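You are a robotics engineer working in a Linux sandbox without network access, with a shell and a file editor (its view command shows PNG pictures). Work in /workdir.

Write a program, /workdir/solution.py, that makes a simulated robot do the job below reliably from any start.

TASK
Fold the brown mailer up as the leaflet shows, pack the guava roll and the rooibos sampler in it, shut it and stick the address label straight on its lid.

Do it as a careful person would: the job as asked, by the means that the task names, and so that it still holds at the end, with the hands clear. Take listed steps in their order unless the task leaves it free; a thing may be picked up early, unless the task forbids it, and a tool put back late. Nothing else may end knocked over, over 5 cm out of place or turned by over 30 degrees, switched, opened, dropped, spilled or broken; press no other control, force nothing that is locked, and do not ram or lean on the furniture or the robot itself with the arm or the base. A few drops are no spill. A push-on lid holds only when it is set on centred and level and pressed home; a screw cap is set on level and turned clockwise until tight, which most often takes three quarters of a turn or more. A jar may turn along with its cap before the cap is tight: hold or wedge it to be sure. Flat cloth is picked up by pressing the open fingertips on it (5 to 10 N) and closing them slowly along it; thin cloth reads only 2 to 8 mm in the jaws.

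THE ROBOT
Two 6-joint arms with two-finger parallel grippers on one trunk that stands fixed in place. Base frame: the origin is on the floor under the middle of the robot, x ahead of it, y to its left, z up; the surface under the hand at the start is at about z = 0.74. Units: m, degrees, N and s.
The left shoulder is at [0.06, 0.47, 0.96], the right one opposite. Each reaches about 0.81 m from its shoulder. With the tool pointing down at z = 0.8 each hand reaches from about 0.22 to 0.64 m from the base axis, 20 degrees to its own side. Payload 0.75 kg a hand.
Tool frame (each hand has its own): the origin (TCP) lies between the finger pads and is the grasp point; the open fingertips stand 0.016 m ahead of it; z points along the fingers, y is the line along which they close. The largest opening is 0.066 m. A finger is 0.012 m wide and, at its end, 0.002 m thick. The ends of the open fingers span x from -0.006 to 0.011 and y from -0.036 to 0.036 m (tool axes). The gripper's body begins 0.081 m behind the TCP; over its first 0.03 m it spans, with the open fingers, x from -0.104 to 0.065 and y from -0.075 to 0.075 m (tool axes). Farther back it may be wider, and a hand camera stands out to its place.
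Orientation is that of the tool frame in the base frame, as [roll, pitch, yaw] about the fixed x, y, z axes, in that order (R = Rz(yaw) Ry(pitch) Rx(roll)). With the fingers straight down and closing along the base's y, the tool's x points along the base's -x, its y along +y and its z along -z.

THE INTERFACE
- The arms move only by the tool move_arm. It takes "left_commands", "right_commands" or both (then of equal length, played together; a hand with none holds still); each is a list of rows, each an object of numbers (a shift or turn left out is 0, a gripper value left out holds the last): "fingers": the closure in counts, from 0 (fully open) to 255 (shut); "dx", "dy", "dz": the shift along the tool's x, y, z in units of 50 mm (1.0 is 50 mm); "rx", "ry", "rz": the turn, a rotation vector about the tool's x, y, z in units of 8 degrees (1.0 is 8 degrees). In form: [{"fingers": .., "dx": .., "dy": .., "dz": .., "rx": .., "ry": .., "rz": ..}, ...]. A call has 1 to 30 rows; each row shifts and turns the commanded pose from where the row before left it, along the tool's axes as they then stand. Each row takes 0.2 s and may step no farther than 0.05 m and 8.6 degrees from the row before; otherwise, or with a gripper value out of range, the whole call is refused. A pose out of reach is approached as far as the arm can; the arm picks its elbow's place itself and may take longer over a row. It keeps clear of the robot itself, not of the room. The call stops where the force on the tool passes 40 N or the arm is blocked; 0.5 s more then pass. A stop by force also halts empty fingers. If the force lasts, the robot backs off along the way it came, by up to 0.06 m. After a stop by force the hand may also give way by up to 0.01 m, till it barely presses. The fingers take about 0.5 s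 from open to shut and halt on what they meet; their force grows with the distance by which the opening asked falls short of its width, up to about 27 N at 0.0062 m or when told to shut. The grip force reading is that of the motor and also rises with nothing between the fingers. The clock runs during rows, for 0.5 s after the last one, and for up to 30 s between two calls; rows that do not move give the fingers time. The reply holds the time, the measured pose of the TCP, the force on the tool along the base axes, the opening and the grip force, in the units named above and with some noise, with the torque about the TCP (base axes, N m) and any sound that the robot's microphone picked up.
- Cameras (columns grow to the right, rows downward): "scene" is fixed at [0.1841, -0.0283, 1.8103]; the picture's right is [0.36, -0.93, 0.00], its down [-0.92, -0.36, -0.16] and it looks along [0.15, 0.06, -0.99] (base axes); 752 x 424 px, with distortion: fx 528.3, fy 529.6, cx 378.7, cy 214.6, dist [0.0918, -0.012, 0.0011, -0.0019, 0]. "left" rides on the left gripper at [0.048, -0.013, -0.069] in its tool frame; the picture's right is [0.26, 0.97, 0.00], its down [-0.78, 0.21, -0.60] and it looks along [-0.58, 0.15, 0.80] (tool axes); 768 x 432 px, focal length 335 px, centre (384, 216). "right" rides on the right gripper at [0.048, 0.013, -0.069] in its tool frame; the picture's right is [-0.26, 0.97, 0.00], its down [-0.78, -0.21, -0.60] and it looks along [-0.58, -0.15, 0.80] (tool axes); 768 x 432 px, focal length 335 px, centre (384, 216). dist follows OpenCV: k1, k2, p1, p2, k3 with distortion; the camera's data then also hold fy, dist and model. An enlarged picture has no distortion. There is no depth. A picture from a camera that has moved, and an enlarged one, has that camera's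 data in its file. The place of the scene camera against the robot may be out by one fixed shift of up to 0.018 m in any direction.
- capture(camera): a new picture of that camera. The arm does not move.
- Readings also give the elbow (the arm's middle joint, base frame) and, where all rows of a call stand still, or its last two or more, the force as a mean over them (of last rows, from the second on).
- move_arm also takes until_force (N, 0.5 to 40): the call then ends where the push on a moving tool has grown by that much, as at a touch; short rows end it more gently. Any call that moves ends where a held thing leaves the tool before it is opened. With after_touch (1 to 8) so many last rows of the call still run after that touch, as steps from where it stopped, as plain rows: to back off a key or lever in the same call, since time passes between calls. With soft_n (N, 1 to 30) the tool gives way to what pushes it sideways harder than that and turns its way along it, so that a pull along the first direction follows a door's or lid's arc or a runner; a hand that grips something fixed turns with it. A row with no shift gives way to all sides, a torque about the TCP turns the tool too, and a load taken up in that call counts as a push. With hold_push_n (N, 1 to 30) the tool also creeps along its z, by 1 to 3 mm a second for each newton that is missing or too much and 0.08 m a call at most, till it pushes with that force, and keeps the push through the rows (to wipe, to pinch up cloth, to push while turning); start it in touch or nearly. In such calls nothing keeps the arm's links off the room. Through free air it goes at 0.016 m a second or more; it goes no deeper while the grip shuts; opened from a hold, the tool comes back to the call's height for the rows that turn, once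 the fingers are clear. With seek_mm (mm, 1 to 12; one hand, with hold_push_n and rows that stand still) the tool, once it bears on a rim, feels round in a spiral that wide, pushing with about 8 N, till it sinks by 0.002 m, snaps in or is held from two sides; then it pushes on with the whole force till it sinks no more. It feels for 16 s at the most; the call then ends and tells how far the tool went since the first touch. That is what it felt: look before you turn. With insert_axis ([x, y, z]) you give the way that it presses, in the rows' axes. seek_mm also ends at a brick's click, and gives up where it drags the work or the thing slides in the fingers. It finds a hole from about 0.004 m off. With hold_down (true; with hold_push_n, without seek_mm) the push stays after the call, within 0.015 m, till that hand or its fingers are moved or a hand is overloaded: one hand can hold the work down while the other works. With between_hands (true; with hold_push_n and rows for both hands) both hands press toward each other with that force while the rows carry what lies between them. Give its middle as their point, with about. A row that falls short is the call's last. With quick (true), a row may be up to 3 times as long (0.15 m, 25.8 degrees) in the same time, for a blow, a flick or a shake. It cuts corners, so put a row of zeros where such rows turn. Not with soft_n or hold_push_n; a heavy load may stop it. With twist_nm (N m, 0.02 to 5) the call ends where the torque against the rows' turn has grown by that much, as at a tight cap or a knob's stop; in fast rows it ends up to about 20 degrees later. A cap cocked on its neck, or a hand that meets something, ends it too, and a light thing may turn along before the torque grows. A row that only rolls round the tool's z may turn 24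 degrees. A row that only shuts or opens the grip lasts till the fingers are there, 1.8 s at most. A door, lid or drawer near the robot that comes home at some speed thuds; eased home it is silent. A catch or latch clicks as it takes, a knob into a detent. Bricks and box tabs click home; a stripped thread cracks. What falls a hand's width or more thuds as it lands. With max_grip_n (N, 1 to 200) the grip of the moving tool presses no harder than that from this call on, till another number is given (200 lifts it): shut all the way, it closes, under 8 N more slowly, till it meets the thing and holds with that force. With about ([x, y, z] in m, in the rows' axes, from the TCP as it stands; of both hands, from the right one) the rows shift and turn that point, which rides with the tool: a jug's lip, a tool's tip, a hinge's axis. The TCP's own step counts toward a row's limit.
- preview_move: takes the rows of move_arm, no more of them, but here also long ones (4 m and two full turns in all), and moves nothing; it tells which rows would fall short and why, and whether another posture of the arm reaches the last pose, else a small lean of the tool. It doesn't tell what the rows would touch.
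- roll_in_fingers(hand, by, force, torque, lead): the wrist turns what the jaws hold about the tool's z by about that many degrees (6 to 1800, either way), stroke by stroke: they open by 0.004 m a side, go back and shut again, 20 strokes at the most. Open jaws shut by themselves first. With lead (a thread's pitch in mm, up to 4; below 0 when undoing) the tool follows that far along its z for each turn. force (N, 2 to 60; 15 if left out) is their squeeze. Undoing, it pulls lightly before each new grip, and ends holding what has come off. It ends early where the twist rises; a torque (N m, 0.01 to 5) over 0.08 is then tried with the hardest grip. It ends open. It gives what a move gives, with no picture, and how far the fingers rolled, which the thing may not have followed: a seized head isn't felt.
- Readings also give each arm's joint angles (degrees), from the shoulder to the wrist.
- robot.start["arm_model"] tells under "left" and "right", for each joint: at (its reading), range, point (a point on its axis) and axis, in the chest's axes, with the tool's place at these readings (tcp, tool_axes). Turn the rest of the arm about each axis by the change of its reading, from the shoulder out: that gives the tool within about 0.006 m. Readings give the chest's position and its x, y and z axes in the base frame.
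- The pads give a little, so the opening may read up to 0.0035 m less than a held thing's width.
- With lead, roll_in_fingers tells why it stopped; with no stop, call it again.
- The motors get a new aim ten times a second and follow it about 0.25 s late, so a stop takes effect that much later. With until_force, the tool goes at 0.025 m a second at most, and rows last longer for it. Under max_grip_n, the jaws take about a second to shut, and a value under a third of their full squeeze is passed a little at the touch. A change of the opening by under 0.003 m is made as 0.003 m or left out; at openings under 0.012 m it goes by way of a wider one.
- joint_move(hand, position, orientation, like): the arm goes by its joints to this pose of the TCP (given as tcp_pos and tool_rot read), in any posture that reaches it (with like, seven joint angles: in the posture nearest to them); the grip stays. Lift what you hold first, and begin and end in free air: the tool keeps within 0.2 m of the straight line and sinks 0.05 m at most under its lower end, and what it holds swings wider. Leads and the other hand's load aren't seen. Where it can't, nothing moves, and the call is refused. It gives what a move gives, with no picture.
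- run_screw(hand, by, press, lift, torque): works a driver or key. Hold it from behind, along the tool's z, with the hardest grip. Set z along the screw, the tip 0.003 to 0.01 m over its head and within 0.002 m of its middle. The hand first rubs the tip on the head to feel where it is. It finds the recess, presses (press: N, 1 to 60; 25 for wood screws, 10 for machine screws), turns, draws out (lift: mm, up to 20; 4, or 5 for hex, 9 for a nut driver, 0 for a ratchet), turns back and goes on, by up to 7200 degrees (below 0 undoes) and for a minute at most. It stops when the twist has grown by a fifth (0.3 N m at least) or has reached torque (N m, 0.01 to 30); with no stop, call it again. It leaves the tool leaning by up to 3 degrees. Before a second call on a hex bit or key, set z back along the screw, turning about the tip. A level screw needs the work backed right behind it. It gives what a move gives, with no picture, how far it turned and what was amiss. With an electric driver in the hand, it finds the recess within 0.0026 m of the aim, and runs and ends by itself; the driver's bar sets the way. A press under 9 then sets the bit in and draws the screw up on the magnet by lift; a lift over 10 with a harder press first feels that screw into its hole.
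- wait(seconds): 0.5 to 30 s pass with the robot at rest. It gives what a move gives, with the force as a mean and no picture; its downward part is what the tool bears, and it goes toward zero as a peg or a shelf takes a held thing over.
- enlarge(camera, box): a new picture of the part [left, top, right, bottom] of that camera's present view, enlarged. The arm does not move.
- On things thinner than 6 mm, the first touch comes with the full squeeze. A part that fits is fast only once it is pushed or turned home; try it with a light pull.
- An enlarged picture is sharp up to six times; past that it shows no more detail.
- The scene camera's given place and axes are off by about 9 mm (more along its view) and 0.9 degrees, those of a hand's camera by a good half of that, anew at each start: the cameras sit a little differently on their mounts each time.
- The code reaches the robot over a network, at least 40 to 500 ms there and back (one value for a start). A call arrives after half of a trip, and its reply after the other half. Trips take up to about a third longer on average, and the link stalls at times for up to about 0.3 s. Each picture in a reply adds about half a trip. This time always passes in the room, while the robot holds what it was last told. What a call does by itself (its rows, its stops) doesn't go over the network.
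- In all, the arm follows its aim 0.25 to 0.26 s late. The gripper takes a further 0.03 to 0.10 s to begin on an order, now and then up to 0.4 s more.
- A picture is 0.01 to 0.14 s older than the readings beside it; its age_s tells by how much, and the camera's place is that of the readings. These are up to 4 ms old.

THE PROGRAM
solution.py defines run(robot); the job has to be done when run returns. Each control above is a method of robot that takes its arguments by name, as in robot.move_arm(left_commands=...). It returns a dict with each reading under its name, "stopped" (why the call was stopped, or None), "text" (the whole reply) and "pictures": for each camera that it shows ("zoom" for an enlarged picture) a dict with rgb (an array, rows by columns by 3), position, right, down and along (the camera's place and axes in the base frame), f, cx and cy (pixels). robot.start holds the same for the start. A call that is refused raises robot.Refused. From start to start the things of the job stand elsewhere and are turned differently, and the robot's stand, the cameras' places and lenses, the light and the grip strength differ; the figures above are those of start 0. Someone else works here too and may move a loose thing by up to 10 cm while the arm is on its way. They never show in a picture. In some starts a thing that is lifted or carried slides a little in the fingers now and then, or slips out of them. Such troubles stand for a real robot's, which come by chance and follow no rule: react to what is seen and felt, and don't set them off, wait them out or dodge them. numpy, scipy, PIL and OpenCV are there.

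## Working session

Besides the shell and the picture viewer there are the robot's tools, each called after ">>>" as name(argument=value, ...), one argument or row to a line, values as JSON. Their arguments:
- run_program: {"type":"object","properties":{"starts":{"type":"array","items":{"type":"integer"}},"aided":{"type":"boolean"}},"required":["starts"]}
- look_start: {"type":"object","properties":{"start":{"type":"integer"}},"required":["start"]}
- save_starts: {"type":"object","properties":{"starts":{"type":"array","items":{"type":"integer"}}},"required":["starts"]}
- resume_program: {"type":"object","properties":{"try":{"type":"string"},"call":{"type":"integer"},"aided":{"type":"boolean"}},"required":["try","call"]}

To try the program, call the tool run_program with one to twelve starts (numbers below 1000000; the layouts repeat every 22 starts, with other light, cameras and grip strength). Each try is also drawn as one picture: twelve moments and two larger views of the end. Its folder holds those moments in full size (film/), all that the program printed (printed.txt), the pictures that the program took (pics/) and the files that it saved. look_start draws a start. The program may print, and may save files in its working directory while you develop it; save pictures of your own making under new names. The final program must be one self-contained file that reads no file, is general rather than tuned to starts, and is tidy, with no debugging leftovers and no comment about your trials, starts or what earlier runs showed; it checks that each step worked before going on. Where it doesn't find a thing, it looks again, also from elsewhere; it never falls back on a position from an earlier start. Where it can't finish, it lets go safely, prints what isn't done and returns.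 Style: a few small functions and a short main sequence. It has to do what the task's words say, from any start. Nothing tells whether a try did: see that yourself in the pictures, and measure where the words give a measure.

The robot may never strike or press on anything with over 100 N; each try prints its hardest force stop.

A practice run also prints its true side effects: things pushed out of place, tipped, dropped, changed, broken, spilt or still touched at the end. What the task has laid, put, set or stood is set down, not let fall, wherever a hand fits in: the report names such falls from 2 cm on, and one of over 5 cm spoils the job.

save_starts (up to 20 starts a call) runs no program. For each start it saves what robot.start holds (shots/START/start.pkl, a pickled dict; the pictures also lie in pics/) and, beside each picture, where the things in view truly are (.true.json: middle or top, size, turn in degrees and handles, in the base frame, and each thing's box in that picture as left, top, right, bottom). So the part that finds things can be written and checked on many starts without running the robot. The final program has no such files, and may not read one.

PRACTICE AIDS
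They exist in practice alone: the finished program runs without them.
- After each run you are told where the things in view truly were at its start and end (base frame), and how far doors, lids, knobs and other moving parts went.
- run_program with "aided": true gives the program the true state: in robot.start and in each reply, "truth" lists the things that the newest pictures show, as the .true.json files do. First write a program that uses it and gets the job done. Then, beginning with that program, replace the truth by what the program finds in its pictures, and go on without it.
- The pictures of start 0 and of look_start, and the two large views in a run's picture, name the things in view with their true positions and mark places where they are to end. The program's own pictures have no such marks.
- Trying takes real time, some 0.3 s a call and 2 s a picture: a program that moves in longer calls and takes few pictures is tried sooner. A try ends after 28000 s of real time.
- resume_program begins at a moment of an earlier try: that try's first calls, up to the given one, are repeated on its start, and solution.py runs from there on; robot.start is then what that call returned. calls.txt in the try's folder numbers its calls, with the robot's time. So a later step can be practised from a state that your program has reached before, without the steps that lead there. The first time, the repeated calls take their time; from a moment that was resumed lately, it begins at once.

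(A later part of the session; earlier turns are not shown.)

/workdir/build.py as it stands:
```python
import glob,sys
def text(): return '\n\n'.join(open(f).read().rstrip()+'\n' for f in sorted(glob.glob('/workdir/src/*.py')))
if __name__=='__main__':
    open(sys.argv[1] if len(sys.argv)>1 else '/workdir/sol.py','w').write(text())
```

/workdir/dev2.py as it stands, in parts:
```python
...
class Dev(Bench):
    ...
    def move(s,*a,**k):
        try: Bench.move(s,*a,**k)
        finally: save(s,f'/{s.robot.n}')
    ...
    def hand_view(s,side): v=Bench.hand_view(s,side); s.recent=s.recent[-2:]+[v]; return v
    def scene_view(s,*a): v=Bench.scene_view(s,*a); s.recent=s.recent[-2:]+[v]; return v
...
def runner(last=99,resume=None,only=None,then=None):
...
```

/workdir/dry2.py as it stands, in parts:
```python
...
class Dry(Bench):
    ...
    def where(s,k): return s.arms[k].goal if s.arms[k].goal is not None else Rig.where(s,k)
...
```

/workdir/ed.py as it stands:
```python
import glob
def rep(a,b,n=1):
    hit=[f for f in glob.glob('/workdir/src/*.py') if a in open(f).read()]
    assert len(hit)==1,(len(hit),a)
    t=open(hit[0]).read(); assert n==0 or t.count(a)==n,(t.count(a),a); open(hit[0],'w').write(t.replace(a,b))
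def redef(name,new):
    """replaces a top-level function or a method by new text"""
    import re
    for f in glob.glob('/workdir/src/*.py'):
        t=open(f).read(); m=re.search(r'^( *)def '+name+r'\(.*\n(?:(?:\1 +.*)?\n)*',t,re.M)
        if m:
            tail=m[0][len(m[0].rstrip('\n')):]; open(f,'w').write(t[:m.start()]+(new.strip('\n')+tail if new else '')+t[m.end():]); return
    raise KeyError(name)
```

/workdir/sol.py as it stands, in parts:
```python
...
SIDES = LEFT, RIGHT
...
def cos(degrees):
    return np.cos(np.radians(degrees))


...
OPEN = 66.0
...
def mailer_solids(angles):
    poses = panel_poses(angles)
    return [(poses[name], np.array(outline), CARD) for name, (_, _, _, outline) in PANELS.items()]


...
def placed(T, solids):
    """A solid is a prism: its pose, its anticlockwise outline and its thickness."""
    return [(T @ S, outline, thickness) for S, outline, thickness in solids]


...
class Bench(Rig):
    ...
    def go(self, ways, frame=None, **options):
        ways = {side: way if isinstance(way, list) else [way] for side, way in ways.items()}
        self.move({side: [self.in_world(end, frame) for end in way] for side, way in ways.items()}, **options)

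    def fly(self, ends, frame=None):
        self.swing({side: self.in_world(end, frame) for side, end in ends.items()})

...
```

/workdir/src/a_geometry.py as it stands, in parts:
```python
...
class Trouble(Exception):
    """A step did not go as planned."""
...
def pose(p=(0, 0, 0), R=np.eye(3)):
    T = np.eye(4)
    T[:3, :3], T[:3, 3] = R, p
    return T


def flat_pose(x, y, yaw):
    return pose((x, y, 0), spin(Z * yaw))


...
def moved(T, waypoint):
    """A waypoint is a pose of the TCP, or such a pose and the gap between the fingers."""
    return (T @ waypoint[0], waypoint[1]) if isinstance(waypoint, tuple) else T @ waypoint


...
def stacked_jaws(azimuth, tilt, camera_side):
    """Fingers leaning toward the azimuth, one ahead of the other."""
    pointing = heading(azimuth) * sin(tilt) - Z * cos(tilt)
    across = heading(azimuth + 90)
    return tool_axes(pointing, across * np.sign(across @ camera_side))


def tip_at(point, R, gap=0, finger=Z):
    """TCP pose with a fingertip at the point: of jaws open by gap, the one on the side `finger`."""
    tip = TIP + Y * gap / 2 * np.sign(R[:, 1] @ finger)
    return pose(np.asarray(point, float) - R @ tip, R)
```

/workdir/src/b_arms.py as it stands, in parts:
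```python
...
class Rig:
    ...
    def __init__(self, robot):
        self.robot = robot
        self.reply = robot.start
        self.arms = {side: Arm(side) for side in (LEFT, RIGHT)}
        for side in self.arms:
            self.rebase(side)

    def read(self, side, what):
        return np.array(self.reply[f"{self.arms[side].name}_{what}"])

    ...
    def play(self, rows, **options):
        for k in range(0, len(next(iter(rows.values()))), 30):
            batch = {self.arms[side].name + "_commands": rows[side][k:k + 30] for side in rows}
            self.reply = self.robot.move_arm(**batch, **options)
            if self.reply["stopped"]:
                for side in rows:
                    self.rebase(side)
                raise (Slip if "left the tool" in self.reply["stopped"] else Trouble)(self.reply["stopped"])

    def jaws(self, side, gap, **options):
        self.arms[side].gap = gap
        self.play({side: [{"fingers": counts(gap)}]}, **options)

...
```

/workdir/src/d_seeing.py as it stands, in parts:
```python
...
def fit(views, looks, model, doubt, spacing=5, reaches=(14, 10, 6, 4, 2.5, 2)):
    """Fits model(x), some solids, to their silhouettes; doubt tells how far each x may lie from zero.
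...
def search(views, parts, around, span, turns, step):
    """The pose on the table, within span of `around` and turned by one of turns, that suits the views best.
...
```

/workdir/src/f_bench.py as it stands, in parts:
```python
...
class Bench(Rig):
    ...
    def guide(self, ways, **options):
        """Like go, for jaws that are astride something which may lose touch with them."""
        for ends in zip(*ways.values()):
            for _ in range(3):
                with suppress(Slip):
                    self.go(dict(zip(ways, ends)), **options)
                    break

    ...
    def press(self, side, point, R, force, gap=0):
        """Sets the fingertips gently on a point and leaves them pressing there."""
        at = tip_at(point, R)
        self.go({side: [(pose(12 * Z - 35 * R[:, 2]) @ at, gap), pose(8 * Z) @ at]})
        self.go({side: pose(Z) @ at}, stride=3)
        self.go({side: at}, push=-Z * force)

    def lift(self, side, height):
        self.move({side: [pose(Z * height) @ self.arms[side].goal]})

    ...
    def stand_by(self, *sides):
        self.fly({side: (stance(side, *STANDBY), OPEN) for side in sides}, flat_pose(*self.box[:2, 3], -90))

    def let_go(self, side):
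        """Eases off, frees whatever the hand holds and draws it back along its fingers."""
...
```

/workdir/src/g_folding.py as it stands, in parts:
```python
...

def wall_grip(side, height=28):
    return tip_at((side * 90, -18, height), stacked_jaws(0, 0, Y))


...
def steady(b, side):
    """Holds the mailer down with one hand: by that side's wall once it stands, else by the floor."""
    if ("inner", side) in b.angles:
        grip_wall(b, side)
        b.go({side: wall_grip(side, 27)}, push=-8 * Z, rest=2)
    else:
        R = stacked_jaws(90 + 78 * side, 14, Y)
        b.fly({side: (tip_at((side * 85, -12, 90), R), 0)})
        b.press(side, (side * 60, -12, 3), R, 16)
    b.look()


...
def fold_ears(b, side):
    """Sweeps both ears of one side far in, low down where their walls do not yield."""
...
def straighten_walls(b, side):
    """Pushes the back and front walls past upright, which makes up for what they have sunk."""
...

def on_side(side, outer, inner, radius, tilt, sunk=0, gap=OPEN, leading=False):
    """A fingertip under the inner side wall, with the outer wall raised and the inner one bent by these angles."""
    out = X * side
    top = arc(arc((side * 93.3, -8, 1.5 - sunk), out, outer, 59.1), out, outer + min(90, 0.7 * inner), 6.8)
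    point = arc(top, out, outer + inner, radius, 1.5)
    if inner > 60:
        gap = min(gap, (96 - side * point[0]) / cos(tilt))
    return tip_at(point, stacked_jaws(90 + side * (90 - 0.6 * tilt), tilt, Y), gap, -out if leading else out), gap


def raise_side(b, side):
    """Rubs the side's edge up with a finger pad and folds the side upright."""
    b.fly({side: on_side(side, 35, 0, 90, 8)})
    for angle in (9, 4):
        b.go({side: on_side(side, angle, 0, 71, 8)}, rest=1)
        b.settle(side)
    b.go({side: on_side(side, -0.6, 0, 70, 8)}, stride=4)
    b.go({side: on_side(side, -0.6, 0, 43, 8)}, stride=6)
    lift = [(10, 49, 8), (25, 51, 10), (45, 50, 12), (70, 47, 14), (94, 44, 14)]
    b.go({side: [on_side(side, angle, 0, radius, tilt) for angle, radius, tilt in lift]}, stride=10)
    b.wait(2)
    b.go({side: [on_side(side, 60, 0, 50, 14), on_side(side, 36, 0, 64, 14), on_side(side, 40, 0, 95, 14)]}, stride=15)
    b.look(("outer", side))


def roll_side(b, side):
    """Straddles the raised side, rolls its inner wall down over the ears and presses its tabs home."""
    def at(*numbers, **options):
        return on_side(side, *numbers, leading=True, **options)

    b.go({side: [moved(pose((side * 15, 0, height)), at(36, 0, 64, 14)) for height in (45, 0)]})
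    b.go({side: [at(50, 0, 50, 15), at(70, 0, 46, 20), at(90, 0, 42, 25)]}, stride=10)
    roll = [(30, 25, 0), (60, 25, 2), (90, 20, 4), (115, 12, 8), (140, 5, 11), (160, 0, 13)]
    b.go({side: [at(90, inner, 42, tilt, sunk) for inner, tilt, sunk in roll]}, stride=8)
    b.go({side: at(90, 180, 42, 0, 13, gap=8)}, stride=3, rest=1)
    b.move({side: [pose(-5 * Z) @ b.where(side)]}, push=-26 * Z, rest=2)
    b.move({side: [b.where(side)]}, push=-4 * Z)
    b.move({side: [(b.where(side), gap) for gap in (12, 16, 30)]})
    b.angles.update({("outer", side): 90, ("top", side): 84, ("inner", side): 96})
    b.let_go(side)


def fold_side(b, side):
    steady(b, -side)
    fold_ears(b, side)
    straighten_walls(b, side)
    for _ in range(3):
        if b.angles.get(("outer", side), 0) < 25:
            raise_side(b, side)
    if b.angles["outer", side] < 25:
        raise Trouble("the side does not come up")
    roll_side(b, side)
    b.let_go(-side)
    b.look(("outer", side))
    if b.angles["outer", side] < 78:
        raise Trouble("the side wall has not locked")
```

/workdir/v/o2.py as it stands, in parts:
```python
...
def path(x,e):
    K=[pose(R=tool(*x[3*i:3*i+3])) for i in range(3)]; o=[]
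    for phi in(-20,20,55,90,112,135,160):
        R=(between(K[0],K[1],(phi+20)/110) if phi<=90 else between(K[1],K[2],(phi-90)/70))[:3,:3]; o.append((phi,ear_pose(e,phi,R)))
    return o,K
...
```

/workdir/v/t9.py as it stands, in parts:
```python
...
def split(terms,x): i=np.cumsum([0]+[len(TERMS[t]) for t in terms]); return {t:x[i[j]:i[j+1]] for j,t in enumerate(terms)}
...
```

```bash
cd /workdir && python - <<'E'
from ed import *
redef('roll_side','''
def roll_side(b, side):
    """Straddles the raised side, rolls its inner wall down over the ears and strokes its tabs into their slots."""
    def at(*numbers):
        return on_side(side, *numbers, leading=True)

    def outside(u, w):
        return tip_at((side * u, -8, w), stacked_jaws(90 + side * 75, 40, Y), OPEN, side * X), OPEN

    if ("inner", side) in b.angles:
        b.fly({side: outside(160, 100)})
        b.go({side: [outside(155, 38), outside(135, 40), outside(97, 50)]}, stride=10)
    else:
        b.go({side: [moved(pose((side * 15, 0, height)), at(36, 0, 64, 14)) for height in (45, 0)]})
        b.go({side: [at(50, 0, 50, 15), at(70, 0, 46, 20), at(90, 0, 42, 25), at(90, 30, 40, 25), at(90, 60, 38, 25, 2)]},
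             stride=9)
    b.angles.update({("outer", side): 90, ("top", side): 80, ("inner", side): 100})
    roll = [(90, 20), (115, 12), (140, 5), (160, 0)]
    b.guide({side: [at(90, inner, 38, tilt, 5) for inner, tilt in roll]}, stride=8)
    b.guide({side: [(wall_grip(side, 20, -8), 0)]}, stride=3, rest=1)
    b.jaws(side, 0, max_grip_n=9)
    b.guide({side: [wall_grip(side, 6, -8)]}, stride=3)
    b.guide({side: [wall_grip(side, 6, -8)]}, push=-15 * Z, rest=2)
    b.move({side: [b.where(side)]}, push=-4 * Z)
    b.move({side: [(b.where(side), gap) for gap in (16, 30)]}, max_grip_n=200)
    b.lift(side, 85)


def lock_side(b, side):
    """Presses on top of a side wall till its tabs click."""
    for force in (20, 27):
        b.press(side, (side * 88.5, -8, 62), stacked_jaws(0, 0, Y), force)
        b.lift(side, 40)
        if b.clicks:
            return
''')
redef('fold_side','''
def fold_side(b, side):
    outer = "outer", side
    steady(b, -side)
    if outer not in b.angles:
        fold_ears(b, side)
    if b.angles.get(outer, 0) < 80:
        straighten_walls(b, side)
        for overlap in (11, 8, 14, 11):
            if b.angles.get(outer, 0) < 25:
                raise_side(b, side, overlap)
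        if b.angles[outer] < 25:
            raise Trouble("the side does not come up")
        b.clicks = 0
        roll_side(b, side)
        b.look(outer)
    if b.angles[outer] < 80:
        b.angles.update({("top", side): 45, ("inner", side): 60})
        raise Trouble("the side wall has sprung open")
    lock_side(b, side)
    b.stand_by(side)
    b.let_go(-side)
''')
rep('def raise_side(b, side):','def raise_side(b, side, overlap):')
rep('on_side(side, -0.6, 0, 43, 8)','on_side(side, -0.6, 0, 58 - overlap, 8)')
rep('lift = [(10, 49, 8),','lift = [(10, 60 - overlap, 8),')
rep('''def wall_grip(side, height=28):
    return tip_at((side * 90, -18, height)''','''def wall_grip(side, height=28, v=-18):
    return tip_at((side * 90, v, height)''')
rep('''    if ("inner", side) in b.angles:
        grip_wall''','''    if ("outer", side) in b.angles:
        grip_wall''')
rep('sunk=0, gap=OPEN, leading=False','sunk=0, leading=False')
rep('''    if inner > 60:
        gap = min(gap, (96 - side * point[0]) / cos(tilt))
''','''    gap = min(OPEN, (96 - side * point[0]) / cos(tilt)) if inner > 60 else OPEN
''')
rep('''            if self.reply["stopped"]:
''','''            self.clicks += "click" in self.reply["text"]
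            if self.reply["stopped"]:
''')
rep('''        self.reply = robot.start
''','''        self.reply = robot.start
        self.clicks = 0
''')
redef('look','''
    def look(self, *unknown):
        """Updates the mailer's pose and the angles of its creases; nothing is assumed of the unknown ones."""
        views = [self.hand_view(side) for side in SIDES] + [self.scene_view(self.box @ pose(50 * Y), 560, 460)]
        for span, turns in ((24, range(-6, 7, 3)), (140, range(-40, 41, 4))):
            near = search(views, [(card_looks, mailer_solids(self.angles))], self.box, (span, span), turns, 6)
            box, angles, seen = fit_mailer(views, near, self.angles, unknown)
            if seen > 0.5:
                self.box, self.angles = box, angles
                return seen
        raise Trouble("the mailer is not to be made out")
''')
t=open('src/d_seeing.py').read()+'''

def fit_mailer(views, near, angles, unknown):
    """The mailer's pose, its creases' angles and the share of it that is seen, from guesses for all but the unknown."""
    def cover(name, angle):
        solids = placed(near, mailer_solids({**angles, name: angle}))
        return sum(view.cover(solids, card_looks) for view in views)

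    def model(x):
        return near @ flat_pose(*x[:3]), {name: angle + change for (name, angle), change in zip(angles.items(), x[3:])}

    for name in unknown:
        angles = {**angles, name: max(range(0, 121, 8), key=lambda angle: cover(name, angle))}
    x, _, seen = fit(views, card_looks, lambda x: placed(model(x)[0], mailer_solids(model(x)[1])),
                     [10, 10, 4] + [8] * len(angles))
    return *model(x), seen
'''
open('src/d_seeing.py','w').write(t)
E
cat > solution.py <<'E'
import sys; sys.path.insert(0,'/workdir')
from dev2 import *
run=runner()
E
python build.py && cat dry2.py | head -70
```

```text
"""dry run of the integrated program on a perfect robot; clearances by source line, worst over layouts"""
import sys,pickle,os,traceback
sys.path[:0]=['/workdir','/workdir/v']
import build; open('/workdir/sol.py','w').write(build.text())
import sol; from sol import *
import check; from lay import layout
from scipy.spatial import cKDTree
SRC=open('/workdir/sol.py').read().split('\n'); REP={}
def site():
    fs=[f for f in traceback.extract_stack() if f.filename.endswith('sol.py') and f.name not in('go','fly','move','swing','attempt','lift','<lambda>')]
    return '>'.join(f'{f.name}:{f.lineno}' for f in fs[-2:]),any(f.name=='swing' for f in traceback.extract_stack())
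def note(at,what,val,L):
    r=REP.setdefault(at,{}).setdefault(what,{}); r[L]=min(val,r.get(L,1e9))
class Fake:
    class Refused(Exception): pass
    def __init__(s,L): s.start=pickle.load(open(f'/workdir/shots/{L}/start.pkl','rb'))
    def move_arm(s,**k): return s.start
    wait=move_arm
def sdist(P,T,h):
    Q=carry(inverse(T),P); Q[:,:2]=abs(Q[:,:2]); Q-=h; return (np.linalg.norm(np.maximum(Q,0),axis=1)+np.minimum(Q.max(1),0)).min()
class Dry(Bench):
    def __init__(s,L):
        super().__init__(Fake(L)); s.L=L; tr=layout(L); s.T={n:flat_pose(*np.array(t['centre'][:2])*1000,t['yaw']) for n,t in tr.items() if 'centre' in t and 'yaw' in t}; s.dragged=False; s.ys=[]; s.gone=set()
    def where(s,k): return s.arms[k].goal if s.arms[k].goal is not None else Rig.where(s,k)
    def opening(s,k): return s.arms[k].gap
    def expect_grip(s,*a): pass
    def hand_view(s,k): pass
    def scene_view(s,*a): pass
    def calibrate(s,*a): pass
    def look(s,*names,**k):
        for n in names: s.angles.setdefault(n,43 if n[0]=='outer' else 0)
    def clear_place(s,*a): s.dragged=True; T=Bench.clear_place(s,*a); s.ys.append(int(T[1,3])); s.want=T; return T
    def spot_blank(s): return None,s.want if s.dragged else s.T['brown mailer']
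    def spot(s,thing,*a): s.places[thing]=s.T[thing.name]; return True
    def swing(s,ends):
        try: Rig.swing(s,ends)
        except Trouble as e:
            for k,end in ends.items():
                T,g=end if isinstance(end,tuple) else (end,s.arms[k].gap); s.feasible(site()[0],k,T); s.arms[k].goal,s.arms[k].gap=T,g
            if 'swing' in str(e): note(site()[0],'FLIP',0,s.L)
    def feasible(s,at,k,T):
        a=s.arms[k]; n='LR'[k>0]
        try: q=a.joints_for(T)
        except Trouble: q=a.solve(T); note(at,n+'.FAIL',0,s.L)
        l=np.linalg.norm(nudge_of(inverse(T)@a.true_pose(q))[3:]); m=np.minimum(q-JOINT_RANGE[0],JOINT_RANGE[1]-q); m[1:3]+=8
        if l>.1: note(at,n+'.lean',-l,s.L)
        if m.min()<8: note(at,f'{n}.q{m.argmin()}',m.min(),s.L)
        if q[4]<14: note(at,f'{n}.sing',q[4],s.L)
        return True
    def shove(s,side,point,way,lean):
        n=min(('guava roll','rooibos sampler','address label'),key=lambda n:np.linalg.norm(s.T[n][:2,3]-point[:2])); t=s.target; s.target=['feeder' if side>0 else n.split()[0]]
        Bench.shove(s,side,point,way,lean); s.T[n]=pose(way*(.7 if side>0 else 1))@s.T[n]; s.ys.append(f'{n[0]}{np.linalg.norm(way):.0f}'); s.target=t
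    def move(s,ways,**kw):
        tr=s.track(ways,25,10); n=len(next(iter(tr.values()))); at,sw=site()
        for i in sorted({*range(n-1,0,-max(1,n//7))}):
            H={k:tr[k][i] if k in tr else (s.arms[k].goal,s.arms[k].gap) for k in s.arms}; C={}
            for k,(T,g) in H.items():
                ok=s.feasible(at,k,T) if k in tr else np.linalg.norm(T[:3,3]-T[:3,2]*199.7-s.arms[k].shoulder)<604
                C[k]={p:P[::3] for p,P in check.cloud(k,T,g,s.arms[k] if ok else None).items()}
            PP=panel_poses(s.angles); O={'feeder':(s.T['address label']@pose(42*Y),(60,59,75)),'label':(s.T['address label'],(30,41,76)),'guava':(s.T['guava roll'],(63,20,17)),'rooibos':(s.T['rooibos sampler'],(48,23,18))}
            for k in tr:
                nm='LR'[k>0]
                for p,P in C[k].items():
                    fin=p in('f+','f-'); p='f' if fin else p
                    if not fin and P[:,2].min()<10: note(at,f'{nm}.{p}/table',P[:,2].min(),s.L)
                    d=sdist(P,pose((-10,0,0)),(200,900,93))
                    if d<15: note(at,f'{nm}.{p}/plate',d,s.L)
                    if P[:,0].max()>640: note(at,f'{nm}/far',660-P[:,0].max(),s.L)
                    if P[:,2].min()<95:
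                        for o,(T,h) in O.items():
```

```bash
cd /workdir && cat > summ.py <<'E'
import sys,glob,re
for d in sorted(glob.glob(f'runs/{sys.argv[1]}_*')):
    L=open(d+'/trace.txt').read().split('\n'); s=int(d.split('start')[1]); out=[]; step=''
    for l in L:
        w=l.split()
        if '##' in w: step=w[2]
        elif '!!' in w: out.append(f"{w[0]}[{step}] "+re.sub(r'\(the readings.*?\)|; the commanded.*|the force on the tool passed its limit|stopped in ','',l.split(': ',1)[-1]))
        elif 'LOOK' in w:
            e=[float(x) for x in l.split('[')[1].split(']')[0].split()]; seen=l.split(']')[1].split()[0]
            if max(abs(e[0]),abs(e[1]))>6 or abs(e[2])>1.5 or seen=='None' or float(seen)<.6: out.append(f'{w[0]}[{step}] LOOK{e} {seen}')
        elif 'thud' in l: out.append(f'{w[0]}[{step}] thud')
    print(f'== {s} (L{s%22}) step {step} n={L[-2].split()[0]}', open(d+'/printed.txt').read().strip().split('\n')[-1][:60] if glob.glob(d+'/printed.txt') else '')
    for o in out[:int(sys.argv[2]) if len(sys.argv)>2 else 9]: print('   ',o[:110])
E
cat > tr.sh <<'E'
#!/bin/sh
# tr.sh RUN START FROM TO
awk -v a=$3 -v b=$4 '$1>=a && $1<=b' /workdir/runs/$1_start$2/trace.txt | sed -e 's/(the readings[^)]*)//; s/; the commanded.*//; s/the force on the tool passed its limit//' | cut -c1-${5:-200}
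E
chmod +x tr.sh
```

```text
(no output)
```

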